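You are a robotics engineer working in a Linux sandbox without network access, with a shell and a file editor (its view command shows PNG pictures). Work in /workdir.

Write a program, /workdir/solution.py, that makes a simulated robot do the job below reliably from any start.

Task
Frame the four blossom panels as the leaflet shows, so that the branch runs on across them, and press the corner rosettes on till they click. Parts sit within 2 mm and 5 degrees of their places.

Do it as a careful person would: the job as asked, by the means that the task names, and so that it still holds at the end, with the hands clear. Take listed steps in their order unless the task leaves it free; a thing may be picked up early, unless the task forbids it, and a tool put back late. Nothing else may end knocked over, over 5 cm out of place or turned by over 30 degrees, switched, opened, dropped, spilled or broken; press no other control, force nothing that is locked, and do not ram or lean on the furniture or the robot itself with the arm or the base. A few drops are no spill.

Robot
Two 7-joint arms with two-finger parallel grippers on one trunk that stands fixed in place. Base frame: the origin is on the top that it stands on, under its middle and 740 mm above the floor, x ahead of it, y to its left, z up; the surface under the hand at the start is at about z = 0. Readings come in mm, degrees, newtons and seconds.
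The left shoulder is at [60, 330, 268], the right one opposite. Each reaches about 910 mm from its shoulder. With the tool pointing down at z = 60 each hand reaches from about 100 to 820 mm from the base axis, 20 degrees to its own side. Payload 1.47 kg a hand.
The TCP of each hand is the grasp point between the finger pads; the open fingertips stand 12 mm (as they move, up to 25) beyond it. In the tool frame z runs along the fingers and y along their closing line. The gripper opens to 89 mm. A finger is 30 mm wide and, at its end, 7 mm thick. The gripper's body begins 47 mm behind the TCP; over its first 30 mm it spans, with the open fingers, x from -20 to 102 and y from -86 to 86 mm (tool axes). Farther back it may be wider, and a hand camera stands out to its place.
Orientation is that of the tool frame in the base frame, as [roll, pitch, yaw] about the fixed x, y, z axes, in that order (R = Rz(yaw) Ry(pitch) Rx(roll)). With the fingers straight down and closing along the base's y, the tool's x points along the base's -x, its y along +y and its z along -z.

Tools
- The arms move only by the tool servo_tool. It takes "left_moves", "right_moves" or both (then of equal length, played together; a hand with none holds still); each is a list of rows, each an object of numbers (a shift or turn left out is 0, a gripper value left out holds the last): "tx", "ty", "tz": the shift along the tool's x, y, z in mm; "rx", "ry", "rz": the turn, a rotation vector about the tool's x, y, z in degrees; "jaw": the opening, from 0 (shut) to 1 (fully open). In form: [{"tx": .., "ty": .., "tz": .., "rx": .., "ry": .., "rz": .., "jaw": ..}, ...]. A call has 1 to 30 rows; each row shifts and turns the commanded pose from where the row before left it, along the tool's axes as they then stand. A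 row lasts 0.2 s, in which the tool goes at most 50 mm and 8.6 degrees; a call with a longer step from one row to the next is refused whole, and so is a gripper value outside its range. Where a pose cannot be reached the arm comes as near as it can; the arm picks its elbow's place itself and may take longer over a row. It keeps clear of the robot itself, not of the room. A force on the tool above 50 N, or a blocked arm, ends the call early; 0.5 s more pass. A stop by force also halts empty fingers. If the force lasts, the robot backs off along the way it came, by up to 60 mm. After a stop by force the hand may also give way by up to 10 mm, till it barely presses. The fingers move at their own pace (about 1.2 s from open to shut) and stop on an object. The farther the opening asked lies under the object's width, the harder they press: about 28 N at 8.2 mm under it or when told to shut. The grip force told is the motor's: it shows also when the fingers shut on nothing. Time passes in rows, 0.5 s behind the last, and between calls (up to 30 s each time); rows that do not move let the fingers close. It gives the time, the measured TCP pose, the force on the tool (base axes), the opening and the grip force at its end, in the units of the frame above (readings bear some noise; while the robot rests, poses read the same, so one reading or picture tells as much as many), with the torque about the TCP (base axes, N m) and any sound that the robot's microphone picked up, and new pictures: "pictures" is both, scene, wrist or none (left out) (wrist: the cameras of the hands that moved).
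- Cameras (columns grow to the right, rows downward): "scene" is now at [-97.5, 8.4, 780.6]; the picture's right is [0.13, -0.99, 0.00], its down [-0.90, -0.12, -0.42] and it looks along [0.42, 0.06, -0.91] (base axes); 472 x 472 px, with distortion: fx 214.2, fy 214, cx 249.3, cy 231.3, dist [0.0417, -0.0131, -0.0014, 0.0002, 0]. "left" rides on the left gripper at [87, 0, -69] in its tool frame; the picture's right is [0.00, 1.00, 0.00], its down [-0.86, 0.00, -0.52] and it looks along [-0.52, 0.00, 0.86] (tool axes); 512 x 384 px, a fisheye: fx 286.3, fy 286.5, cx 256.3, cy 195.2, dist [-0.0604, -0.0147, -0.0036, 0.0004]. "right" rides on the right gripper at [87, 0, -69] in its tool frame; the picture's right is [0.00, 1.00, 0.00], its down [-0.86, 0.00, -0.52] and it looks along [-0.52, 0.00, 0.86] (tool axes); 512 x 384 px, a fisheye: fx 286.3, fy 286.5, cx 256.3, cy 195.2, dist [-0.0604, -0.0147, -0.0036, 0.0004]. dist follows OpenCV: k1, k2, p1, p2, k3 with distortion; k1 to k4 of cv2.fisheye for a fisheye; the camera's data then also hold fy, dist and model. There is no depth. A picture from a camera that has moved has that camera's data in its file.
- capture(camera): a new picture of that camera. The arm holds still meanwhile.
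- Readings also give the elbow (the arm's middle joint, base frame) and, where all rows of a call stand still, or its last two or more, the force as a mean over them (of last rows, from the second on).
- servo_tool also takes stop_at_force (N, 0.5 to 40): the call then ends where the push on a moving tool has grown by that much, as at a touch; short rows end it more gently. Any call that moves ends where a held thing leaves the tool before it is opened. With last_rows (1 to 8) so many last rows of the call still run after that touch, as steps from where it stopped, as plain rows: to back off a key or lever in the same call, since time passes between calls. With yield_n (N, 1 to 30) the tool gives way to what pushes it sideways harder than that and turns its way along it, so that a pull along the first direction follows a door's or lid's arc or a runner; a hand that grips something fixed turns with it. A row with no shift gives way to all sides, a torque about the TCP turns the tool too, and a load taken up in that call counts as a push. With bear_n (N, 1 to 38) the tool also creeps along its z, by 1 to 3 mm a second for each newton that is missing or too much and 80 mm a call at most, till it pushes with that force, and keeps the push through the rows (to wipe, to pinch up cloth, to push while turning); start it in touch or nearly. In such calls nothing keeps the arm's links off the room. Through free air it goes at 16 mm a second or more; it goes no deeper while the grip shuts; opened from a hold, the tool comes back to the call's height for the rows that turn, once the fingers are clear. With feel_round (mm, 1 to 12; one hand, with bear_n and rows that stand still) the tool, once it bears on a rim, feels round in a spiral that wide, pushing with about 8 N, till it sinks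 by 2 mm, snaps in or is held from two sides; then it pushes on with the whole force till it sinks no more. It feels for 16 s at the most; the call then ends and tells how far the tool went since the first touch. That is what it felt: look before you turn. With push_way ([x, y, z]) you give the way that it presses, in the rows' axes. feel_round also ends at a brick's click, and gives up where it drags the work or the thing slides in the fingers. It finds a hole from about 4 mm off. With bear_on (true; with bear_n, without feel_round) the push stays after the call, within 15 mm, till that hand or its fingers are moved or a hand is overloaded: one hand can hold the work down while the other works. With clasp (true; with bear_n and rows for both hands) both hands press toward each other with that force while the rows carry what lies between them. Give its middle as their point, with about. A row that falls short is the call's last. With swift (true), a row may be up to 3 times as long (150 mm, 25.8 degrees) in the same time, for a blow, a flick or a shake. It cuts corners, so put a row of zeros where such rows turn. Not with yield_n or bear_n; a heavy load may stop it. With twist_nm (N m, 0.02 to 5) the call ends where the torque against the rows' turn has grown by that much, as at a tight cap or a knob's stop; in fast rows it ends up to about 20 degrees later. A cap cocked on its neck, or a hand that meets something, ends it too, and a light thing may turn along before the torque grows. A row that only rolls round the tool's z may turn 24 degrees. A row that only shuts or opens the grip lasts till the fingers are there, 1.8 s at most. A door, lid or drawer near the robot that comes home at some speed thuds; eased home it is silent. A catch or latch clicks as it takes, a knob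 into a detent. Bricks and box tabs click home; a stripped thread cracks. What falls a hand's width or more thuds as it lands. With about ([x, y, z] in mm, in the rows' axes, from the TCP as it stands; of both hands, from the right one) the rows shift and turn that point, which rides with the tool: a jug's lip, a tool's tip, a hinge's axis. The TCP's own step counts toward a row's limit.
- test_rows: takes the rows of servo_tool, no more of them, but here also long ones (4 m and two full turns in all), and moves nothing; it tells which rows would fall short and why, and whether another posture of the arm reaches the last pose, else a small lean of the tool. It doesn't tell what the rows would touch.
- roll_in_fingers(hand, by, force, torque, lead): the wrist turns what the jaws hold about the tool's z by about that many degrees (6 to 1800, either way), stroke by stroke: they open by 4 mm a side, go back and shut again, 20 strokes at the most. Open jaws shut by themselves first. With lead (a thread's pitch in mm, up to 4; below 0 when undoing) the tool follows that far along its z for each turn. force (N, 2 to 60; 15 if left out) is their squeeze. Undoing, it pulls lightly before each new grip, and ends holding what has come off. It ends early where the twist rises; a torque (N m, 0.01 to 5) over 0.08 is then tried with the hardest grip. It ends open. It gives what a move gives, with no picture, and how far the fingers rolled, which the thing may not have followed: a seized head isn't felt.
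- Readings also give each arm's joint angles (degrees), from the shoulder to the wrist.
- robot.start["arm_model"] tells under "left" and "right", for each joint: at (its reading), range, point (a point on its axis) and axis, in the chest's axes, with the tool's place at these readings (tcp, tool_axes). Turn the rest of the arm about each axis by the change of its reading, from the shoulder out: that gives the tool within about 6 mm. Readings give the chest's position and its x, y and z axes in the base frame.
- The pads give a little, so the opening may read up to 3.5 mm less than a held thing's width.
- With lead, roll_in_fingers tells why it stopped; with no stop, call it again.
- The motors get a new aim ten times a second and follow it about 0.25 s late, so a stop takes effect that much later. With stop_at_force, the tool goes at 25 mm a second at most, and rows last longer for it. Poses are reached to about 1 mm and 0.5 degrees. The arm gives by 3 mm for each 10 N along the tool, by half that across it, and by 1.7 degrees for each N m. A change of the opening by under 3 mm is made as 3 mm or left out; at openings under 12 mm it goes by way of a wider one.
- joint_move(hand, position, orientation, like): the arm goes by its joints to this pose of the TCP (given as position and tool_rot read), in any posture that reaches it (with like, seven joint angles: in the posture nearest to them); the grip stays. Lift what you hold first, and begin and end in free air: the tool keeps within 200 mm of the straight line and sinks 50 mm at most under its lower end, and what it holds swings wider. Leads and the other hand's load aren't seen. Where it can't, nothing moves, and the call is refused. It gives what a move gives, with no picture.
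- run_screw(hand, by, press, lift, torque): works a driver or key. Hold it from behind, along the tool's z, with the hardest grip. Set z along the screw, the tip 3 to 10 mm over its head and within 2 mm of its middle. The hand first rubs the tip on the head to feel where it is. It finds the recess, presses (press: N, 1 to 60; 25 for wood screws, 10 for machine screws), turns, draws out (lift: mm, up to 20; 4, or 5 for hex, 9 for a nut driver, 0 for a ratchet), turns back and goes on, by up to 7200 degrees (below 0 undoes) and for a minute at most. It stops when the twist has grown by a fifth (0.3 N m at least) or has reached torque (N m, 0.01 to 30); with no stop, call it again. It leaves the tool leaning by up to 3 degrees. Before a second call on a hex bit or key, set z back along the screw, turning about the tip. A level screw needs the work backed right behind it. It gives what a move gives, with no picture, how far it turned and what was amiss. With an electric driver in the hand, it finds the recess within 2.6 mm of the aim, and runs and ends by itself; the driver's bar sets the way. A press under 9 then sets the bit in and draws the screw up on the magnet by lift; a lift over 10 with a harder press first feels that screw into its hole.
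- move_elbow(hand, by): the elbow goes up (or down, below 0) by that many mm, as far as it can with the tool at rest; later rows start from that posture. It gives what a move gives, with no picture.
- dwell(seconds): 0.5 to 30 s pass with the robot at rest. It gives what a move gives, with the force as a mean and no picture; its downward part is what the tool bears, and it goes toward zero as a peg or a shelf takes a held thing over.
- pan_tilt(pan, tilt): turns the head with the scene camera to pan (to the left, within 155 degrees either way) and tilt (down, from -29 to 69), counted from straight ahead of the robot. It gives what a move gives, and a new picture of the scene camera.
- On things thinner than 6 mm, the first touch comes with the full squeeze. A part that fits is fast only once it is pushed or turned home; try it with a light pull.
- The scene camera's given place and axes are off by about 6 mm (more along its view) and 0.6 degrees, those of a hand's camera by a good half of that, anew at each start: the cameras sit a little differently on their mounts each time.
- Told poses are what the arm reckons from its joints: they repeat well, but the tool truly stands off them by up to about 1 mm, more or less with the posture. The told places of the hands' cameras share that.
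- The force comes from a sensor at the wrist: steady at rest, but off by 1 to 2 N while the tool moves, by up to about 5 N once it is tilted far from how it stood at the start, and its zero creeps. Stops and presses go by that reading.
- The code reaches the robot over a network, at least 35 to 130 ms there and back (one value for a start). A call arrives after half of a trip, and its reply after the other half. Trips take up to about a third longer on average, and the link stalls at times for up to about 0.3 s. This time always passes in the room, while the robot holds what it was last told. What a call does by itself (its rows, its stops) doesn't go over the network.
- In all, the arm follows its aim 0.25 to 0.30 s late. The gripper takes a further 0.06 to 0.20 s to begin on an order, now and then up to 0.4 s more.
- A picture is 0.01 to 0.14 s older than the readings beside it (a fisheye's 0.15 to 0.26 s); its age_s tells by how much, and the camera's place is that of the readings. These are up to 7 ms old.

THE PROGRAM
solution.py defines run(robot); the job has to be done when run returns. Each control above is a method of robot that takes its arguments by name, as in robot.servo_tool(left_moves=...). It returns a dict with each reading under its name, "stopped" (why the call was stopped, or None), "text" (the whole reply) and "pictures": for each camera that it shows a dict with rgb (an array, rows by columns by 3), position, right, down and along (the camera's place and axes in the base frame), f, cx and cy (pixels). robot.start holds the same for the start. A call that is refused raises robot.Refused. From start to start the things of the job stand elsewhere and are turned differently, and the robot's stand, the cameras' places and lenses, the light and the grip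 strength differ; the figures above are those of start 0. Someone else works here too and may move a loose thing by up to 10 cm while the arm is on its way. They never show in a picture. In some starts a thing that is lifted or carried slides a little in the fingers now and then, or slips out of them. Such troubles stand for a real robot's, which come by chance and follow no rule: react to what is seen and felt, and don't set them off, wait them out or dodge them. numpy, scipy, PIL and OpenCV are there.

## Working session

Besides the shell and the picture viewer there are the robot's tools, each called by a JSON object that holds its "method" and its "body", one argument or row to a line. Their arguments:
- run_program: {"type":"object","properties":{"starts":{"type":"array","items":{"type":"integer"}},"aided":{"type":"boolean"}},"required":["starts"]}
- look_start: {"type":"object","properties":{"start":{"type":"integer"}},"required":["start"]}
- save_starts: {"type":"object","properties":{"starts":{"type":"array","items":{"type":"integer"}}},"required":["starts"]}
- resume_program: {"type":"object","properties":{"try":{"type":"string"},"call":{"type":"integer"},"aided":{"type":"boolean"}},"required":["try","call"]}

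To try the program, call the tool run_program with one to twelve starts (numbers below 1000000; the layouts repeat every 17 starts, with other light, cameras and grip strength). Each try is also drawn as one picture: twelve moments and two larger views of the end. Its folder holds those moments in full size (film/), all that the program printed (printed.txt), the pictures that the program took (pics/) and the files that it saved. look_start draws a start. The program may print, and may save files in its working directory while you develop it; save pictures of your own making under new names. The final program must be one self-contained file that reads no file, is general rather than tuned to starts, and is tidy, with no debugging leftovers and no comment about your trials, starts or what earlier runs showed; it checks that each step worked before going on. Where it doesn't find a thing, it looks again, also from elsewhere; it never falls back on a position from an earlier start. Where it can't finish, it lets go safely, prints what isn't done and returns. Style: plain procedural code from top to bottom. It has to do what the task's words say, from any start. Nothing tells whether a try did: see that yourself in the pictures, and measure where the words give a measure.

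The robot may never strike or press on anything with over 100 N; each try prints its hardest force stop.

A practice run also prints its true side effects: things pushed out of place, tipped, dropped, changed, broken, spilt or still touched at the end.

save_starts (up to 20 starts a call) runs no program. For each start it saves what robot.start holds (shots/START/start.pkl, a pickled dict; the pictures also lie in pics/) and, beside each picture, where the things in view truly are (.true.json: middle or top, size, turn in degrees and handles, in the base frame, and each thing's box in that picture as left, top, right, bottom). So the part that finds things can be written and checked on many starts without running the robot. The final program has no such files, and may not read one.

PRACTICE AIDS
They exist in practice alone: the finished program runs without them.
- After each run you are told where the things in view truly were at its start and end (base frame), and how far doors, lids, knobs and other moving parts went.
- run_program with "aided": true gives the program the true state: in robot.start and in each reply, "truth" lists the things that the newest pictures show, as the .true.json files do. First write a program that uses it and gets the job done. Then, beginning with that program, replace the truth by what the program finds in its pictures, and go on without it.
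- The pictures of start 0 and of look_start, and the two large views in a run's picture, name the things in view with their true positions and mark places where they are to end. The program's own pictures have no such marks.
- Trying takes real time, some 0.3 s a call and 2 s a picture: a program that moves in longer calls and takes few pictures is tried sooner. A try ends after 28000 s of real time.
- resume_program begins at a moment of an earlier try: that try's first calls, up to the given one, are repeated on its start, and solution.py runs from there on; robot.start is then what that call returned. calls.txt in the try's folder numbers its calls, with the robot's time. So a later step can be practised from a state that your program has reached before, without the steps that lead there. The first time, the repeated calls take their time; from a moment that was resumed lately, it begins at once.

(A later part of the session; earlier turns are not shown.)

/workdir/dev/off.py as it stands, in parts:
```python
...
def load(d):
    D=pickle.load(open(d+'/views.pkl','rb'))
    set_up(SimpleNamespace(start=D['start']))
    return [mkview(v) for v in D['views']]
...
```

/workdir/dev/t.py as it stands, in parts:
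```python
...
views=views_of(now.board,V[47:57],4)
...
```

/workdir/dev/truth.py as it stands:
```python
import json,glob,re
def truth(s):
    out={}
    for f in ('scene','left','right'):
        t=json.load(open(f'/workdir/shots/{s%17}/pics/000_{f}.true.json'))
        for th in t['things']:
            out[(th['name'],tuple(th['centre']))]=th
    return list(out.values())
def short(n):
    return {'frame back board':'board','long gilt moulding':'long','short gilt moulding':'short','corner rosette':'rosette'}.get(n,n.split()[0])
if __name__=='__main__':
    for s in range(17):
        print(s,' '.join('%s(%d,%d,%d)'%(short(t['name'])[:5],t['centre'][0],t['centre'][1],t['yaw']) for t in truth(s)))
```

```bash
cd /workdir && cat src/f_job.py; ls dev; cat dev/off.py dev/ed.py dev/lg.sh dev/all.sh
```

```text
# ---------------------------------------------------------------- handling the parts

# How far a held part may have slid, in the tool's axes at the fingertips.
IN_FINGERS = np.array([6, 0.6, 3, 0.4, 5, 0.4])
# How far a part may be from its seat once it is let go.
NEAR_SEAT = {"panel": np.array([2, 2, 2, 2, 1, 1]), "long": np.array([2, 2, 1, 0.3, 1, 1])}
NEAR_SEAT["short"] = NEAR_SEAT["long"]
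# How high above its seat a part first meets the pocket's rim or the pegs' tips.
ENTRY = {"panel": 3, "long": 28, "short": 18, "rosette": 8}
# Tries beside the measured place: along the tool's x and across it. The far ones land on the rim.
SEARCH = [(0, 0), (0, 3), (0, 0), (1, 0), (-1, 0), (0, 1), (0, -1), (0, -3), (0, 0), (2.2, 0), (-2.2, 0), (0, 0)]


def underside(part, frame):
    """The corners of a part's underside, if it were at this pose."""
    length, width = SIZE[part.kind]
    return carried(frame, [(x * length / 2, y * width / 2, 0) for x in (-1, 1) for y in (-1, 1)])


def lowest_fingertip(tool, gap):
    return carried(tool, [(x, 0, finger_length(gap)) for x in (-15, 15)])[:, 2].min()


def holds(hand):
    load = now.arms[hand].load
    return load is not None and abs(finger_gap(hand) - SIZE[load.kind][1]) < 4


def see_held(hand):
    """Measures how the part sits in the fingers, looking farther afield if it has slid. Returns the view."""
    arm, view = now.arms[hand], look(hand)
    part = arm.load
    if not holds(hand):
        raise Trouble(f"the {part.kind} has slipped out of the fingers")
    tips = view.tool @ pose(z=finger_length(view.gap) - 4)
    spread = IN_FINGERS * ([0.5, 1, 0.4, 1, 0.3, 1] if part.kind == "rosette" else 1)
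    best, found = 0.5, None
    part.pose = view.tool @ arm.grip
    if visible_edges(view, part)[0].sum() < 16:
        return view
    for reach in (4, 12, 30):
        part.pose = view.tool @ arm.grip
        quality = fit(part, [view], spread, reach, tips)
        if quality > best:
            best, found = quality + 0.03, part.pose
        if best > 0.8:
            break
    if found is None:
        raise Trouble(f"the {part.kind} does not sit in the fingers as it should")
    part.pose, arm.grip = found, inv(view.tool) @ found
    return view


def see_board(view, reach):
    level = pose(*now.board.pose[:2, 3], yaw=yaw_of(now.board.pose))
    put_board(level)
    if fit(now.board, [view], BOARD_NEARBY, reach) < 0.4:
        put_board(level)
        raise Trouble("the board is not where it was")


def take(part, plan):
    """Picks a part up. Returns False, with nothing touched, if it lies otherwise than planned for."""
    hand, arm = plan.hand, now.arms[plan.hand]
    planned, name = part.pose, part.name
    set_gap(hand, plan.gap)
    over_part = raised(part.pose, HOVER) @ plan.grasp
    if not roam(hand, over_part):
        raise Trouble(f"no way to the {part.kind}")
    move(hand, over_part)
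    view = look(hand)
    if fit_loose(part, [view], 10) < 0.5 or part.kind == "panel" and name_panel(part, [view]) < 0.3:
        raise Trouble(f"the {part.kind} is not where it was")
    change = step_between(planned, part.pose)
    if part.name != name or norm(change[:2]) > 5 or abs(change[5]) > 6:
        return False
    arm.tried += [part.pose @ plan.grasp, plan.target @ plan.grasp]
    if rehearse(hand, part, plan.grasp, plan.gap, plan.target):
        return False
    move(hand, raised(part.pose, HOVER - 15) @ plan.grasp)
    lower(hand, HOVER - 15, 6)
    if tool_pose(hand)[2, 3] > (part.pose @ plan.grasp)[2, 3] + 2.5:
        raise Trouble(f"the fingers met something above the {part.kind}")
    set_gap(hand, 0)
    slid = step_between(part.pose @ plan.grasp, tool_pose(hand))
    arm.load, arm.grip = part, inv(plan.grasp @ from_step(slid * [1, 0, 1, 0, 1, 0]))
    if not holds(hand):
        raise Trouble(f"the fingers missed the {part.kind}")
    rise_to(hand, arm.aim[2, 3] + HOVER)
    see_held(hand)
    return True


def let_go(hand, extra):
    """Opens the fingers by a little and draws them straight up."""
    arm = now.arms[hand]
    arm.load.pose = tool_pose(hand) @ arm.grip
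    set_gap(hand, SIZE[arm.load.kind][1] + extra)
    arm.load = None
    rise_to(hand, arm.aim[2, 3] + HOVER + 10)


def set_down(hand, spot):
    """Lays the held part on the table."""
    arm, part = now.arms[hand], now.arms[hand].load
    if not travel(hand, hover_over(spot) @ inv(arm.grip)):
        raise Trouble(f"no way to lay the {part.kind} down")
    move(hand, raised(spot, 25) @ inv(arm.grip), 15)
    lower(hand, 29, 4)
    let_go(hand, 12)
    part.pose = pose(*part.pose[:2, 3], yaw=yaw_of(part.pose))


def line_up(hand, goal):
    """Brings the held part to a pose as exactly as the joints allow."""
    arm = now.arms[hand]
    tool = goal @ inv(arm.grip)
    move(hand, tool, 10)
    for _ in range(4):
        miss = underside(arm.load, tool_pose(hand) @ arm.grip) - underside(arm.load, goal)
        if abs(miss[:, :2]).max() < 0.55:
            break
        move(hand, arm.aim @ from_step(0.6 * step_between(tool_pose(hand), tool)))


def off_seat(part, seat):
    """How far a part's corners are from their places: the most sideways, and the most upward."""
    miss = underside(part, inv(now.board.pose @ seat) @ part.pose) - underside(part, np.eye(4))
    return abs(miss[:, :2]).max(), miss[:, 2].max()


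def slide_onto_pegs(hand, seat):
    """Lowers a moulding till the fingers are just above the panels.

    On the way it is drawn outward against the pegs, so that the corner laps do not catch."""
    arm = now.arms[hand]
    if lower(hand, ENTRY[arm.load.kind] + 3 - 12.5, 8):
        return
    outward = now.board.pose[:3, :2] @ unit(seat[:2, 3])
    move(hand, pose(*1.3 * outward) @ arm.aim)
    lower(hand, lowest_fingertip(tool_pose(hand), finger_gap(hand)) - 28, 8)


def insert(hand, seat):
    """Brings the held part over its seat and lets it in, trying again where it catches.

    A pocket is so shallow that, in doubt, a panel counts as in only if it lies lower than it did on the rim."""
    arm, part = now.arms[hand], now.arms[hand].load
    if not travel(hand, hover_over(now.board.pose @ seat) @ inv(arm.grip)):
        raise Trouble(f"no way to the {part.kind}'s seat")
    see_board(see_held(hand), 12)
    above = raised(seat, ENTRY[part.kind] + 3)
    move(hand, now.board.pose @ raised(above, 2) @ inv(arm.grip), 12)
    low_enough = {"panel": 1.1, "long": 15, "short": 9, "rosette": 5.5}[part.kind]
    seated_height = (now.board.pose @ seat @ inv(arm.grip))[2, 3]
    for along, across in SEARCH:
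        see_board(see_held(hand), 6)
        aside = unit(arm.aim[:3, :2].T * [1, 1, 0]).T @ (along, across)
        line_up(hand, pose(*aside) @ now.board.pose @ above)
        if part.kind in ("long", "short"):
            slide_onto_pegs(hand, seat)
        else:
            lower(hand, ENTRY[part.kind] + 3 + (2.5 if part.kind == "panel" else -1), 7)
        see_board(see_held(hand), 6)
        sideways, upward = off_seat(part, seat)
        if part.kind == "panel":
            upward = max(upward - 2.2, tool_pose(hand)[2, 3] - seated_height)
        if sideways < (2.2 if part.kind == "panel" else 5) and upward < low_enough:
            let_go(hand, 7)
            return
        if part.kind == "panel":
            low_enough = np.clip(upward - 2.2, low_enough, 3.2)
        rise_to(hand, (now.board.pose @ raised(above, 2) @ inv(arm.grip))[2, 3])
    raise Trouble(f"the {part.kind} will not go in")


def press(point, force):
    """Presses on a point of the board with shut fingers. Returns the height reached and what was heard."""
    tips = (now.board.pose @ pose(*point))[:3, 3]
    options = []
    for hand, lean in product(HANDS, (0, 10, -10, 20, -20)):
        for yaw in (yaw_of(now.arms[hand].aim), *range(0, 360, 30)):
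            tool = pose(*tips, yaw=yaw, pitch=-lean) @ FINGERS_DOWN @ pose(z=-finger_length(0))
            cost = strain(hand, tool) + abs(lean) / 3 + norm(step_between(now.arms[hand].aim, tool)) / 150
            if np.isfinite(cost) and clearance(hand, [tool], hand_balls(0)) > 4:
                options.append((cost, hand, tool))
    for _, hand, tool in sorted(options, key=lambda option: option[0]):
        park(OTHER[hand])
        set_gap(hand, 0)
        if roam(hand, raised(tool, 25)) and in_reach(hand, [[tool]]):
            break
    else:
        raise Trouble("no way to press there")
    move(hand, raised(tool, 12))
    lower(hand, 43, force)
    height, heard = tool_pose(hand)[2, 3] + point[2] - tool[2, 3], now.read.get("heard") or ""
    rise_to(hand, tool[2, 3] + 40)
    return height, heard


def lies_in_seat(hand, part, seat):
    """Looks whether a part that has been let go lies in its seat."""
    view = look(hand)
    part.pose = now.board.pose @ seat
    see_board(view, 8)
    part.seat, part.pose = seat, now.board.pose @ seat
    quality = fit(part, [view], NEAR_SEAT[part.kind], 8)
    part.seat = None
    sideways, upward = off_seat(part, seat)
    return quality > 0.4 and (sideways < 2 and upward < 3.2 if part.kind == "panel" else sideways < 4.5 and upward < 6)


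def press_on(seat):
    """Presses a rosette till it clicks; one that is home already shows by its height."""
    for force in (33, 40):
        height, heard = press((*seat[:2, 3], ROSETTE_TOP), force)
        if abs(height - ROSETTE_TOP) > 3.5:
            raise Trouble("the rosette is not on its peg")
        if "snap" in heard:
            return
    if height > ROSETTE_TOP + 1.6:
        raise Trouble("the rosette will not click")


def fit_part(part, hand, seat):
    """Puts the held part into its seat and makes sure of it."""
    insert(hand, seat)
    if part.kind == "rosette":
        press_on(seat)
    elif not lies_in_seat(hand, part, seat):
        raise Trouble(f"the {part.kind} does not lie in its seat")
    part.seat, part.pose = seat, now.board.pose @ seat


def advance(kind):
    """Brings one part of this kind to its seat or, if no hand can do that, to a handier spot."""
    for hand in HANDS:
        straighten(hand)
    loose = [part for part in now.parts if part.kind == kind and part.seat is None and free_seats(part)]
    loose.sort(key=lambda part: min(norm(part.pose[:2, 3] - arm.aim[:2, 3]) for arm in now.arms.values()))
    for part in loose:
        plan = plan_for(part)
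        if plan is None:
            continue
        if take(part, plan):
            if plan.seat is None:
                set_down(plan.hand, plan.target)
            else:
                fit_part(part, plan.hand, plan.seat)
        return
    raise Trouble(f"no {kind} found that a hand can take")


def free_hands():
    """Lays down what is held, on a free spot if there is a way to one, and lifts the hands clear."""
    for hand, arm in now.arms.items():
        if holds(hand):
            rise_to(hand, (hover_over(arm.aim @ arm.grip) @ inv(arm.grip))[2, 3])
            spots = free_spots(arm.load)
            tools = spots @ inv(arm.grip)
            order = np.argsort(strain(hand, tools) + norm(tools[:, :3] - arm.aim[:3], axis=(1, 2)) / 200)
            for spot in spots[order[:40]]:
                if travel(hand, hover_over(spot) @ inv(arm.grip)):
                    set_down(hand, spot)
                    break
            else:
                lower(hand, HOVER + 5, 4)
                let_go(hand, 8)
        arm.load = None
        rise_to(hand, 100)


# ---------------------------------------------------------------- the job

def survey(shift):
    """Pictures of the whole table from above, taken all round each arm's foot."""
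    views = []
    for hand in sorted(HANDS, key=lambda hand: now.arms[hand].parked):
        park(OTHER[hand])
        set_gap(hand, 89)
        out = OUTWARD[hand]
        for bearing in (-70, -35, 0, 35, 70):
            for radius in (400 + 3 * shift, 270):
                if roam(hand, from_polar(hand, [radius, out * (bearing + shift), SURVEY_HEIGHT, -out * 90, -28, 0])):
                    views.append(look(hand))
                    break
    return views


def board_views():
    """Close pictures of the board with each camera, the wrist turned three ways."""
    views = []
    for hand in HANDS[::-1]:
        park(OTHER[hand])
        radius, bearing = to_polar(hand, now.board.pose)[:2]
        for turn in (-110, 0, 110):
            for nearer, height in ((0, 130), (60, 200), (120, 260)):
                tool = from_polar(hand, [np.clip(radius - nearer, 290, 620), bearing, height, turn, 0, 0])
                if roam(hand, tool):
                    views.append(look(hand))
                    break
    return views


def set_up(robot):
    now.robot, now.read = robot, robot.start
    now.leaflet, now.board, now.parts, now.calibrated = None, None, [], False
    now.arms = {hand: set_up_arm(hand) for hand in HANDS}
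    now.table, now.table_size = find_table(robot.start["pictures"]["scene"])
    now.tall = room_solids()


def take_stock(attempt):
    """Frees the hands and finds the board and the parts afresh, each time from somewhat other places."""
    free_hands()
    views = survey((0, 12, -12)[attempt % 3])
    find_board(views)
    if not now.calibrated:
        calibrate(views + board_views())
        now.calibrated = True
    find_parts(views)
    if len(now.parts) < sum(COUNT.values()):
        board_views()


def run(robot):
    set_up(robot)
    troubles, known = 0, False
    for _ in range(60):
        missing = [kind for kind, count in COUNT.items() if len(seated(kind)) < count]
        if not missing or troubles > 3:
            break
        try:
            if not known:
                take_stock(troubles)
            advance(missing[0])
            known = True
        except Trouble as trouble:
            print("Trouble:", trouble)
            troubles, known = troubles + 1, False
    with suppress(Trouble):
        free_hands()
        for hand in HANDS:
            park(hand)
    for kind, count in COUNT.items():
        if len(seated(kind)) < count:
            print(f"Not done: {count - len(seated(kind))} of {count} {kind} parts are not in place.")
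a.png
all.sh
b.png
cal.py
cam.py
col.py
ed.py
ev.py
lg.sh
lib0.py
m2.py
mont.py
obs.pkl
off.py
prev.py
scene0.png
scene1.png
sim.py
survey.py
t.py
t1.py
t2.py
t3.py
t4.py
t5.py
t6.py
t7.py
t8.py
truth.py
v.py
w.py
import sys,pickle,time,glob; sys.path.insert(0,'/workdir'); sys.path.insert(0,'/workdir/dev')
import solution as S
from solution import *
from truth import truth, short
np.set_printoptions(suppress=True,linewidth=200,precision=2)
def mkview(v):
    lens=v['lens']; tint=tint_of(smoothed(lens)); h=v['hand']
    if now.arms[h].table_tint is None: now.arms[h].table_tint=table_tint(tint)
    return SimpleNamespace(**v,tint=tint,logs=np.log(lens['rgb'].astype(np.float32)+20))
def load(d):
    D=pickle.load(open(d+'/views.pkl','rb'))
    set_up(SimpleNamespace(start=D['start']))
    return [mkview(v) for v in D['views']]
def true_pose(t):
    n=short(t['name']); yaw=t['yaw']; c=np.array(t['centre'],float)
    if n in BLOSSOMS:
        yaw+=90; d={'blue':2.5,'red':-.5}.get(n,0); c[:2]+=d*np.array([np.cos(np.radians(yaw)),np.sin(np.radians(yaw))])
    return n,c,yaw+22.5*(n=='rosette')
def errs(s,things):
    out=[]
    for p in things:
        c=[true_pose(t) for t in truth(s)]; c=[t for t in c if t[0]==p.name]
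        n,c,yaw=min(c,key=lambda t:norm(t[1][:2]-p.pose[:2,3]))
        per={'rosette':45,'panel':360}.get(p.kind,180)
        out.append('%s %.1f/%.0f q%.2f'%(n[:4],norm(c[:2]-p.pose[:2,3]),(yaw_of(p.pose)-yaw+per/2)%per-per/2,getattr(p,'quality',0))+(' m%.2f,%.2f'%tuple(sorted(p.matches.values())[:-3:-1]) if hasattr(p,'matches') else ''))
    return ' | '.join(out)
def overlay(view,items,reach=2,sc=2,fingers=False):
    im=cv2.resize(np.clip(view.lens['rgb']*1.3,0,255).astype(np.uint8),None,fx=sc,fy=sc,interpolation=cv2.INTER_CUBIC)
    if fingers:
        x,y=np.meshgrid(np.arange(-1.5,1.5,.01),np.arange(-1,1,.01)); C=camera_of(view); r=np.dstack([x,y,0*x+1]).reshape(-1,3)@C[:3,:3].T
        hit=ray_lengths(finger_solids(view),C[:3,3],r).min(1)<1e9
        for u in project(view.lens,C,C[:3,3]+r[hit])[0]: cv2.circle(im,tuple(((u+.5)*sc-.5).round().astype(int)),0,(0,160,255),-1)
    for it in items:
        m=edge_marks(view,it,reach); u0=m.pixels-m.shift[:,None]*m.normal
        for u,f,s in zip(u0,m.found,m.shift):
            cv2.circle(im,tuple((((u+.5)*sc-.5)*8).round().astype(int)),10,(0,255,255) if f and abs(s)<1.3 else (255,0,255),-1,cv2.LINE_AA,3)
    return im[::-1,::-1]
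def sheet(ims,cols=2,out='/workdir/dev/a.png'):
    ims=list(ims)
    while len(ims)%cols: ims.append(ims[0]*0)
    cv2.imwrite(out,np.vstack([np.hstack(ims[i:i+cols]) for i in range(0,len(ims),cols)])[...,::-1])
def restore(v):
    import copy
    s=v.state; now.tall=s['tall']; now.parts=[copy.copy(p) for p in s['parts']]
    now.board=thing('board',s['board']) if s['board'] is not None else None
    for h in HANDS:
        a=now.arms[h]; a.mount=s['mounts'][h]; g,i=s['grips'][h]; a.grip=g; a.load=None if i is None else now.parts[i]
        if a.load is not None and h==v.hand: a.load.pose=v.tool@g
def sub(f,a,b):
    f='/workdir/src/'+f; s=open(f).read(); assert s.count(a)==1,(f,a[:60],s.count(a)); open(f,'w').write(s.replace(a,b))
def repl(f,name,new):
    """replace the top-level function `name`"""
    import re
    f='/workdir/src/'+f; s=open(f).read(); m=re.search(r'^def %s\(.*?(?=^\n\n\S|\Z)'%name,s,re.S|re.M); assert m,name
    open(f,'w').write(s[:m.start()]+new.strip('\n')+'\n'+s[m.end():])
# usage: lg.sh RUN [from-view]   : terse log
cut -c1-${W:-190} runs/$1*/log.txt | grep -v -E " name |lower 40|elbow|line_up" | awk -v from=${2:-0} '{v=substr($2,2)+0} v>=from' | awk '/ fit /{q=substr($5,2)+0; s=$0; sub(/.*\[/,"",s); sub(/\]/,"",s); n=split(s,a,", "); m=0; for(i=1;i<=n;i++){x=a[i]<0?-a[i]:a[i]; if(x>m)m=x}; if(q>=0.7&&m<2.2)next} {print}'
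(python3 dev/sim.py 0 1 2 3 4 5 6 7 8 > /tmp/a.txt 2>&1 &  python3 dev/sim.py 9 10 11 12 13 14 15 16 > /tmp/b.txt 2>&1; wait); cat /tmp/a.txt /tmp/b.txt
```

```bash
cd /workdir && grep -n -E "PLAN (long|short)|off_seat (long|short)|lower|DONE|TROUBLE" runs/018_start108/log.txt | awk '/PLAN long/{f=1} f' | cut -c1-170 | head -70
```

```text
106:  304 v38 PLAN long [267.0, 454.0] ('direct', 0.8, 'left', 'gap', 39, 'shift', 50.0, 'pick', [284.0, 25.0, 36.0, -30.0, 0.0], 'put', [422.0, -25.0, 49.0, 23.0, -0.0])
108:  319 v39   lower 40.0 False [317.4, 451.2, 35.9] F [-0.3, 0.5, 0.0] 
116:  334 v42   lower 18.5 False [443.5, 153.9, 60.1] F [-0.3, 0.3, -0.4] 
117:  336 v42   lower 7.4 False [443.6, 153.6, 52.8] F [-1.7, 2.8, 0.3] 
120:  337 v43   off_seat long [0.6, 5.7] [0.6, 0.4, 5.2, 0.1, 0.2, -0.0]
123:  340 v44   off_seat long [1.7, 0.4] [0.3, 1.2, -0.1, -0.1, -0.2, -0.2]
124:  340 v44 DONE long
126:  342 v44 PLAN long [255.0, 401.0] ('direct', 0.5, 'left', 'gap', 39, 'shift', 50.0, 'pick', [255.0, 16.0, 36.0, -16.0, 0.0], 'put', [388.0, 0.0, 48.0, -2.0, -0.0])
129:  357 v45   lower 40.0 False [305.3, 401.8, 35.0] F [-0.5, 0.2, -0.3] 
137:  371 v48   lower 18.5 False [448.4, 330.3, 59.4] F [-0.4, 0.2, -0.7] 
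138:  373 v48   lower 5.7 False [448.2, 331.1, 54.7] F [-0.3, -3.1, 0.3] 
141:  374 v49   off_seat long [0.9, 8.9] [0.1, 0.9, 8.1, -0.2, 0.3, 0.0]
144:  377 v50   off_seat long [1.3, -0.2] [0.0, -0.3, -0.2, 0.0, -0.0, 0.4]
145:  377 v50 DONE long
147:  379 v50 PLAN short [389.0, 516.0] ('direct', 0.1, 'left', 'gap', 39, 'shift', 8.0, 'pick', [385.0, 29.0, 36.0, -29.0, 0.0], 'put', [480.0, -12.0, 48.0, -80.0, 0.0])
149:  393 v51   lower 40.0 False [396.6, 516.5, 35.8] F [-0.4, 0.5, -0.2] 
157:  406 v54   lower 8.5 False [529.7, 232.2, 59.7] F [-0.4, 0.1, -0.8] 
158:  408 v54   lower 5.9 False [530.3, 232.2, 53.5] F [-3.2, 0.2, 0.5] 
161:  409 v55   off_seat short [1.0, 6.9] [-0.4, 0.4, 6.9, -0.1, 0.0, -0.4]
164:  412 v56   off_seat short [0.5, 1.4] [0.2, -0.1, 0.9, 0.0, -0.3, -0.3]
165:  412 v56 DONE short
166:  412 v56 PLAN short [304.0, 576.0] ('direct', 1.8, 'left', 'gap', 39, 'shift', 13.0, 'pick', [356.0, 44.0, 38.0, -39.0, 12.0], 'put', [223.0, -26.0, 51.0, -66.0, 12.
169:  429 v57   lower 40.0 False [316.4, 577.1, 40.3] F [-0.2, 0.1, -0.2] 
177:  443 v60   lower 8.5 False [261.6, 235.3, 65.6] F [-0.4, 0.5, -0.5] 
178:  446 v60   lower 10.1 True [260.9, 235.1, 58.0] F [0.5, 0.4, 0.2] 
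181:  447 v61   off_seat short [1.3, 11.0] [1.1, 0.1, 5.6, 0.3, -3.1, 0.1]
185:  453 v62   lower 8.5 True [257.4, 235.0, 69.9] F [-0.5, 0.1, 0.2] 
188:  454 v63   off_seat short [3.6, 18.1] [-1.2, -2.9, 18.0, 0.1, -0.0, -0.4]
192:  461 v64   lower 8.5 False [260.9, 233.5, 63.9] F [0.4, 0.3, -0.4] 
193:  463 v64   lower 8.0 False [260.4, 233.9, 57.7] F [0.9, 1.7, 4.4] 
196:  464 v65   off_seat short [1.4, 11.8] [1.2, -0.0, 5.9, -0.3, -3.3, -0.0]
200:  469 v66   lower 8.5 False [259.9, 231.7, 62.7] F [0.4, 0.5, -0.1] 
201:  472 v66   lower 6.6 True [259.9, 231.6, 60.7] F [2.9, 2.0, -1.4] 
204:  472 v67   off_seat short [1.7, 11.7] [1.6, 0.1, 9.6, 0.4, -1.2, 0.2]
208:  481 v68   lower 8.5 False [260.3, 232.0, 64.1] F [-0.3, 0.4, -0.3] 
209:  483 v68   lower 7.3 False [259.7, 231.2, 58.3] F [2.4, -0.3, 3.2] 
212:  484 v69   off_seat short [0.5, 10.7] [0.2, -0.2, 7.7, 0.1, 1.7, 0.2]
216:  490 v70   lower 8.5 False [259.1, 231.6, 65.7] F [3.1, 0.9, 0.9] 
217:  493 v70   lower 8.8 True [259.1, 231.7, 60.0] F [2.8, 1.8, -0.3] 
220:  494 v71   off_seat short [1.1, 11.3] [1.1, -0.2, 9.6, 0.4, -0.9, 0.1]
224:  501 v72   lower 8.5 False [259.0, 231.7, 63.5] F [-0.6, 0.3, -0.1] 
225:  504 v72   lower 6.7 False [258.6, 231.7, 57.8] F [-0.8, 2.2, 3.5] 
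228:  504 v73   off_seat short [1.3, 10.4] [1.1, -0.1, 6.3, -0.0, -2.4, 0.2]
232:  510 v74   lower 8.5 True [261.7, 229.5, 69.5] F [0.0, 0.5, 0.3] 
235:  511 v75   off_seat short [4.5, 19.4] [0.1, 3.7, 18.5, 0.4, -0.5, -0.4]
239:  517 v76   lower 8.5 False [258.6, 230.9, 64.1] F [-0.5, 0.4, -0.6] 
240:  519 v76   lower 7.0 False [258.2, 230.3, 59.2] F [1.4, 2.0, 5.1] 
243:  520 v77   off_seat short [1.0, 9.9] [0.9, -0.4, 8.2, 0.0, -1.0, 0.1]
247:  526 v78   lower 8.5 True [258.4, 229.4, 65.8] F [0.2, 3.1, 1.2] 
250:  527 v79   off_seat short [0.2, 15.0] [-0.1, 0.2, 14.3, 0.2, 0.4, -0.0]
254:  533 v80   lower 8.5 False [258.8, 231.1, 64.4] F [-0.8, -1.9, 0.2] 
255:  535 v80   lower 7.4 False [258.1, 230.9, 58.5] F [1.8, -2.9, 3.7] 
258:  536 v81   off_seat short [1.7, 10.3] [-1.7, -0.2, 7.5, -0.0, 1.6, -0.2]
262:  541 v82   lower 8.5 False [258.3, 231.0, 64.7] F [-0.7, 0.5, 0.1] 
263:  544 v82   lower 7.5 True [257.7, 230.9, 59.7] F [-0.3, 0.6, -0.6] 
266:  544 v83   off_seat short [0.8, 10.9] [0.7, -0.4, 9.6, 0.3, -0.7, 0.1]
267:  546 v83 TROUBLE the short will not go in
268:  556 v83   lower 29.0 True [341.2, 90.3, 38.5] F [-0.2, 0.0, 0.3] 
279:  608 v92 PLAN short [325.0, 90.0] ('direct', 0.7, 'right', 'gap', 39, 'shift', 8.0, 'pick', [492.0, 59.0, 36.0, 122.0, 0.0], 'put', [617.0, 71.0, 48.0, 17.0, -0.0])
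282:  634 v93   lower 40.0 False [317.6, 90.2, 35.9] F [0.0, 0.3, -0.4] 
290:  651 v96   lower 8.5 False [258.5, 255.1, 60.6] F [0.0, 0.1, -0.8] 
291:  653 v96   lower 7.3 False [257.4, 254.8, 55.9] F [1.3, 0.2, 3.1] 
294:  654 v97   off_seat short [1.0, 9.0] [-0.1, -0.6, 8.7, 0.1, -0.2, -0.3]
298:  663 v98   lower 8.5 True [260.8, 255.0, 65.9] F [-0.3, 0.8, 0.7] 
301:  664 v99   off_seat short [3.1, 19.2] [0.7, 2.9, 17.8, 0.2, 0.8, -0.1]
305:  669 v100   lower 8.5 False [257.7, 254.9, 59.2] F [0.2, 0.3, -0.7] 
306:  671 v100   lower 6.7 False [257.4, 254.5, 52.6] F [0.4, 0.1, -0.7] 
309:  672 v101   off_seat short [0.4, 6.7] [0.2, -0.1, 5.9, 0.0, -0.4, -0.1]
312:  676 v102   off_seat short [0.5, 0.9] [-0.4, 0.0, 0.3, 0.0, 0.4, 0.2]
313:  676 v102 DONE short
```

```bash
cd /workdir && cat dev/sim.py | head -150; ls runs; du -sh runs; df -h /workdir | tail -1
```

```text
"""kinematic stand-in for planner tests: no vision, no contact"""
from off import *
import copy
def jit(s): return pickle.load(open(f'/workdir/shots/{s%17}/start.pkl','rb'))
class Fake:
    Refused=RuntimeError
    def __init__(s,st): s.start=st; s.q={h:np.array(st[h+'_joint angles'],float) for h in HANDS}; s.gap={h:89. for h in HANDS}; s.t=0; s.aim={}; s.bad=0
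    def reply(s):
        r=dict(stopped=None,text='',clock=s.t,heard='snap'); r['chest position']=s.start['chest position']
        for h in HANDS:
            T=s.aim.get(h,now.arms[h].aim); r[h+'_position']=T[:3,3].copy(); r[h+'_tool_rot']=Rotation.from_matrix(T[:3,:3]).as_euler('xyz',degrees=True)
            r[h+'_joint angles']=s.q[h]; r[h+'_finger_gap']=s.gap[h]; r[h+'_ft_force']=[0,0,0]
        return r
    def servo_tool(s,**k):
        h=[h for h in HANDS if h+'_moves' in k][0]; T=s.aim.get(h,now.arms[h].aim)
        for r in k[h+'_moves']:
            T=T@from_step(np.array([r.get(n,0.) for n in ('tx','ty','tz','rx','ry','rz')])); s.t+=.2
            tr=joints_along(h,s.q[h],[T])
            if tr is None: s.bad+=1; LOG.append(("bad",h,s.q[h].round(),0,to_polar(h,T).round(),[0],"bad")) if s.bad==1 else 0
            else: s.q[h]=tr[0]
            if 'jaw' in r: s.gap[h]=r['jaw']*89 if r['jaw']>0 or not s.closing else s.closing
        s.aim[h]=T; s.t+=.5
        return s.reply()
    def test_rows(s,**k): return dict(text='ok')
    def joint_move(s,hand,position,orientation,like):
        s.q[hand]=np.array(like); return s.reply()
    def move_elbow(s,hand,by):
        T=s.aim.get(hand,now.arms[hand].aim); q=s.q[hand]
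        for i in range(120):
            tool,pts,ax=arm_at(hand,q); J=np.c_[np.cross(ax,tool[:3,3]-pts)/300,ax]; n=np.linalg.svd(J.T)[2][-1]
            rise=np.cross(ax[:3],pts[3]-pts[:3])[:,2]@n[:3]
            if abs(rise)<3: break
            tr=joints_along(hand,q+n*np.clip(rise/4,-3,3),[T])
            if tr is None: break
            q=tr[0]
        s.q[hand]=q
        return s.reply()
def setup(s,rng=None):
    st=jit(s); R=Fake(st); R.closing=0; set_up(R)
    things=[]
    for t in truth(s):
        n,c,yaw=true_pose(t)
        kind='panel' if n in BLOSSOMS else n
        things.append(thing(kind,pose(c[0],c[1],0,yaw),n))
    now.board=[t for t in things if t.kind=='board'][0]
    if now.board.pose[:3,1]@now.table[:3,1]<0: now.board.pose=now.board.pose@pose(yaw=180)
    now.leaflet=leaflet_solid([t for t in things if t.kind=='leaflet'][0].pose); now.tall=np.vstack([now.tall,now.leaflet])
    now.parts=[t for t in things if t.kind in COUNT]
    return R
LOG=[]
def patch():
    S.look=lambda h: SimpleNamespace(hand=h,tool=tool_pose(h),gap=finger_gap(h))
    S.fit=lambda *a,**k: 1.0
    S.fit_loose=lambda *a,**k: 1.0; S.visible_edges=lambda *a:(np.ones(30),)
    S.name_panel=lambda *a: 1.0
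    S.find_board=S.find_parts=S.calibrate=lambda *a: None
    tk=S.take
    def take(part,plan):
        now.robot.closing=SIZE[part.kind][1]
        a,b=to_polar(plan.hand,part.pose@plan.grasp),to_polar(plan.hand,plan.target@plan.grasp)
        LOG.append((part.name,part.pose[:2,3].round(),plan.hand,plan.gap,a[:5].round(),b[:5].round(),'relay' if plan.target[2,3]<5 else ''))
        if len(LOG)>30: raise KeyError('loop')
        r=tk(part,plan); now.robot.closing=0
        if not r: LOG[-1]=LOG[-1][:-1]+(LOG[-1][-1]+" REDO "+str(joint_angles(plan.hand).round()),)
        return r
    S.take=take
    pr=S.press; S.press=lambda p,f:(p[2],pr(p,f)[1])
    S.off_seat=lambda *a:(0,0)
if __name__=='__main__':
    patch()
    for s in map(int,sys.argv[1:]):
        R=setup(s); LOG.clear(); t=time.time(); msg=''
        try:
            for h in HANDS: rise_to(h,330)
            nv=len(survey(0)),len(board_views())
            for kind,count in COUNT.items():
                while len(seated(kind))<count: advance(kind)
        except (Trouble,KeyError) as e: msg='FAIL %r'%e
        print(s,nv,'cpu %.0f sim %.0f bad %d'%(time.time()-t,R.t,R.bad),msg)
        for l in LOG[:8 if 'loop' in msg else 30] + (LOG[-2:] if 'loop' in msg else []):
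            if l[-1] or abs(l[4][4])>5 or max(l[4][0],l[5][0])>640: print('    ',*l)
002_start1
003_start0
004_start0
005_start0
006_start0
007_start1
008_start0
009_start0
010_start0
011_start1
011_start10
011_start4
012_start11
012_start14
012_start6
012_start7
013_start3
014_start3
015_start3
016_start102
016_start105
017_start102
017_start103
017_start105
017_start106
018_start104
018_start107
018_start108
018_start109
018_start110
018_start111
018_start112
018_start113
1.9G	runs
/dev/vda        252G  3.3G   78G   5% /
```

```bash
cd /workdir && ls -t dev | head -5; cat dev/t8.py; cat dev/w.py; cat dev/truth.py; grep -h -B3 -A1 "left the tool" runs/01[678]*/log.txt | cut -c1-170
```

```text
a.png
t.py
w.py
sim.py
ed.py
from off import *
for run in ('015','016_start102','016_start105'):
    V=load(glob.glob('runs/%s*'%run)[0])
    for i in (10,12,13,15):
        v=V[i]; restore(V[17]); out=[]
        for pts in ([(x,y,12) for x in range(-120,121,10) for y in (-85,85)],[(x+d,y,9) for x in POCKET_X for d in (-8,8) for y in range(-50,51,20)]):
            u,ok=project(v.lens,camera_of(v),carried(now.board.pose,pts))
            out+=[np.median(sample(v.tint,u[ok]),0)-now.arms[v.hand].table_tint,np.median(sample(v.lens['rgb'],u[ok]),0)]
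        print(run,i,v.hand,now.arms[v.hand].table_tint,*out)
# usage: w.py run:view ... : overlays of the state before each view
from off import *
ims=[]; raw='-r' in sys.argv; cur=None
for a in [a for a in sys.argv[1:] if a[0]!='-']:
    r,i=a.split(':')
    if r!=cur: V=load(glob.glob('runs/%s*'%r)[0]); cur=r
    v=V[int(i)]; restore(v)
    im=overlay(v,[] if raw or now.board is None else [now.board]+now.parts,sc=1.5).copy(); cv2.putText(im,a,(5,20),0,.7,(255,255,0),2); ims.append(im)
sheet(ims,cols=min(2,len(ims)))
import json,glob,re
def truth(s):
    out={}
    for f in ('scene','left','right'):
        t=json.load(open(f'/workdir/shots/{s%17}/pics/000_{f}.true.json'))
        for th in t['things']:
            out[(th['name'],tuple(th['centre']))]=th
    return list(out.values())
def short(n):
    return {'frame back board':'board','long gilt moulding':'long','short gilt moulding':'short','corner rosette':'rosette'}.get(n,n.split()[0])
if __name__=='__main__':
    for s in range(17):
        print(s,' '.join('%s(%d,%d,%d)'%(short(t['name'])[:5],t['centre'][0],t['centre'][1],t['yaw']) for t in truth(s)))
  742 v102    fit rosette q1.00 [-0.5, -1.8, 0.2, -0.0, 0.0, 15.7]
  749 v102   lower 40.0 False [339.4, -118.9, 26.9] F [0.0, 0.3, 0.1] 
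  753 v103    fit rosette q1.00 [-0.0, 0.2, -0.1, -0.1, 0.0, -0.0]
  755 v103   !! left stopped in row 4 (left hand): the held thing left the tool; the commanded pose is now the measured one None
  755 v103 TROUBLE stopped in row 4 (left hand): the held thing left the tool; the commanded pose is now the measured one
  768 v104   elbow left 56 -14 -33 116 20 82 -104 -> 20 -12 0 116 27 85 -110 [0.0, -0.3, 0.4, -0.2, -0.2, -0.1] 
--
  359 v45    name white 0.64
  366 v45   lower 40.0 False [421.8, -138.6, 30.3] F [-0.3, 0.4, 0.1] 
  371 v46    fit white q1.00 [0.4, -0.0, 0.2, -0.0, 0.2, -0.1]
  378 v46   !! right stopped in row 24 (right hand): the held thing left the tool; the commanded pose is now the measured one None
  378 v46 TROUBLE stopped in row 24 (right hand): the held thing left the tool; the commanded pose is now the measured one
  383 v46   elbow right 41 45 33 80 -26 62 -102 -> 64 38 -2 78 1 64 -117 [-0.1, 0.2, 0.1, 0.1, 0.1, -0.2] 
--
  492 v66   lower 40.0 False [366.3, 234.9, 35.8] F [-0.1, 0.5, 1.1] 
  494 v66   grip left
  496 v67    fit short q1.00 [0.2, 0.1, 0.0, 0.0, -0.2, 0.1]
  499 v67   !! left stopped in row 7 (left hand): the held thing left the tool; the commanded pose is now the measured one None [414.2, 65.6, 92.8] 15
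  499 v67 TROUBLE stopped in row 7 (left hand): the held thing left the tool; the commanded pose is now the measured one
  514 v69   elbow left 9 -6 -34 109 24 83 -107 -> -25 -5 -1 109 27 85 -109 [-0.4, -0.3, 0.2, 0.0, 0.0, -0.1] 
--
  134 v16    name blue 0.84
  142 v16   lower 40.0 False [316.3, -261.7, 30.2] F [0.0, -0.1, 0.5] 
  144 v16   grip left
  145 v16   !! left stopped in row 4 (left hand): the held thing left the tool; the commanded pose is now the measured one None [315.7, -261.1, 84.1] 4
  145 v16 TROUBLE stopped in row 4 (left hand): the held thing left the tool; the commanded pose is now the measured one
  158 v18   elbow left 6 -6 -30 109 24 83 -107 -> -24 -6 -2 109 27 84 -109 [0.2, -0.2, 0.4, 0.2, -0.2, 0.1] 
--
  446 v53    fit long q1.00 [-0.2, -0.0, -0.0, -0.0, -0.0, 0.0]
  453 v53   lower 40.0 False [336.0, 206.5, 36.0] F [0.1, 0.0, 0.6] 
  454 v53   grip left
  456 v53   !! left stopped in row 4 (left hand): the held thing left the tool; the commanded pose is now the measured one None [336.2, 206.2, 90.4] 4
  456 v53 TROUBLE stopped in row 4 (left hand): the held thing left the tool; the commanded pose is now the measured one
  471 v54   elbow left 68 -23 -32 122 16 82 -101 -> 30 -19 0 122 27 86 -112 [0.0, 0.5, -0.4, 0.1, 0.1, 0.1] 
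```

```bash
cd /workdir && cat dev/t.py; python3 - <<'E'
import pickle
D=pickle.load(open('runs/017_start103/views.pkl','rb'))
for i,v in enumerate(D['views']):
    t=v['read'].get('truth')
    if i in (46,57,58,59,60,61,62) and t:
        print(i,v['hand'],[x for x in t if 'white' in x['name']])
print(len(D['views']))
E
```

```text
from off import *
V=load('runs/017_start103'); restore(V[46]); p=now.arms['right'].load; now.arms['right'].load=None
print(V[50].read['truth'] and [(t['centre'],t['yaw'],t['tilt']) for v in V[47:57] for t in v.read['truth'] if 'white' in t['name']][:1])
p.pose=pose(300,270,58,10)
views=views_of(now.board,V[47:57],4)
t=time.time(); print(locate(p,views,55),now.debug,time.time()-t,step_between(np.eye(4),p.pose))
span=(np.arange(SHEET_CELLS)-SHEET_CELLS/2)*SHEET_CELL; cells=np.array(list(product(320+span,200+span,[SHEET_HEIGHT])))
ims=[]
for v in views:
    s=sheet_of(v,p,cells); px,_=project(v.lens,camera_of(v),cells)
    ims+=[sample(v.lens['rgb'],px).reshape(260,260,3).astype(np.uint8),(np.dstack([127+127*s.shown,127+127*s.shown*(s.heights<50),255.*s.gold]).reshape(260,260,3)).astype(np.uint8)]
sheet([cv2.resize(i,None,fx=1.5,fy=1.5) for i in ims],4)
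46 right [{'name': 'white blossom panel', 'centre': [440.0, -141.0, 64.0], 'size': [46.0, 140.0, 19.0], 'yaw': 83.0, 'tilt': 0, 'foot_top_z': [54.0, 73.0]}]
57 left [{'name': 'white blossom panel', 'centre': [327.0, 244.0, 21.0], 'size': [46.0, 140.0, 19.0], 'yaw': -90.0, 'tilt': 4, 'foot_top_z': [9.0, 34.0]}]
58 left [{'name': 'white blossom panel', 'centre': [327.0, 244.0, 21.0], 'size': [46.0, 140.0, 19.0], 'yaw': -90.0, 'tilt': 4, 'foot_top_z': [9.0, 34.0]}]
59 left [{'name': 'white blossom panel', 'centre': [327.0, 244.0, 21.0], 'size': [46.0, 140.0, 19.0], 'yaw': -90.0, 'tilt': 4, 'foot_top_z': [9.0, 34.0]}]
60 left [{'name': 'white blossom panel', 'centre': [327.0, 244.0, 21.0], 'size': [46.0, 140.0, 19.0], 'yaw': -90.0, 'tilt': 4, 'foot_top_z': [9.0, 34.0]}]
61 left [{'name': 'white blossom panel', 'centre': [327.0, 244.0, 21.0], 'size': [46.0, 140.0, 19.0], 'yaw': -90.0, 'tilt': 4, 'foot_top_z': [9.0, 34.0]}]
62 right [{'name': 'white blossom panel', 'centre': [327.0, 244.0, 21.0], 'size': [46.0, 140.0, 19.0], 'yaw': -90.0, 'tilt': 4, 'foot_top_z': [9.0, 34.0]}]
87
```

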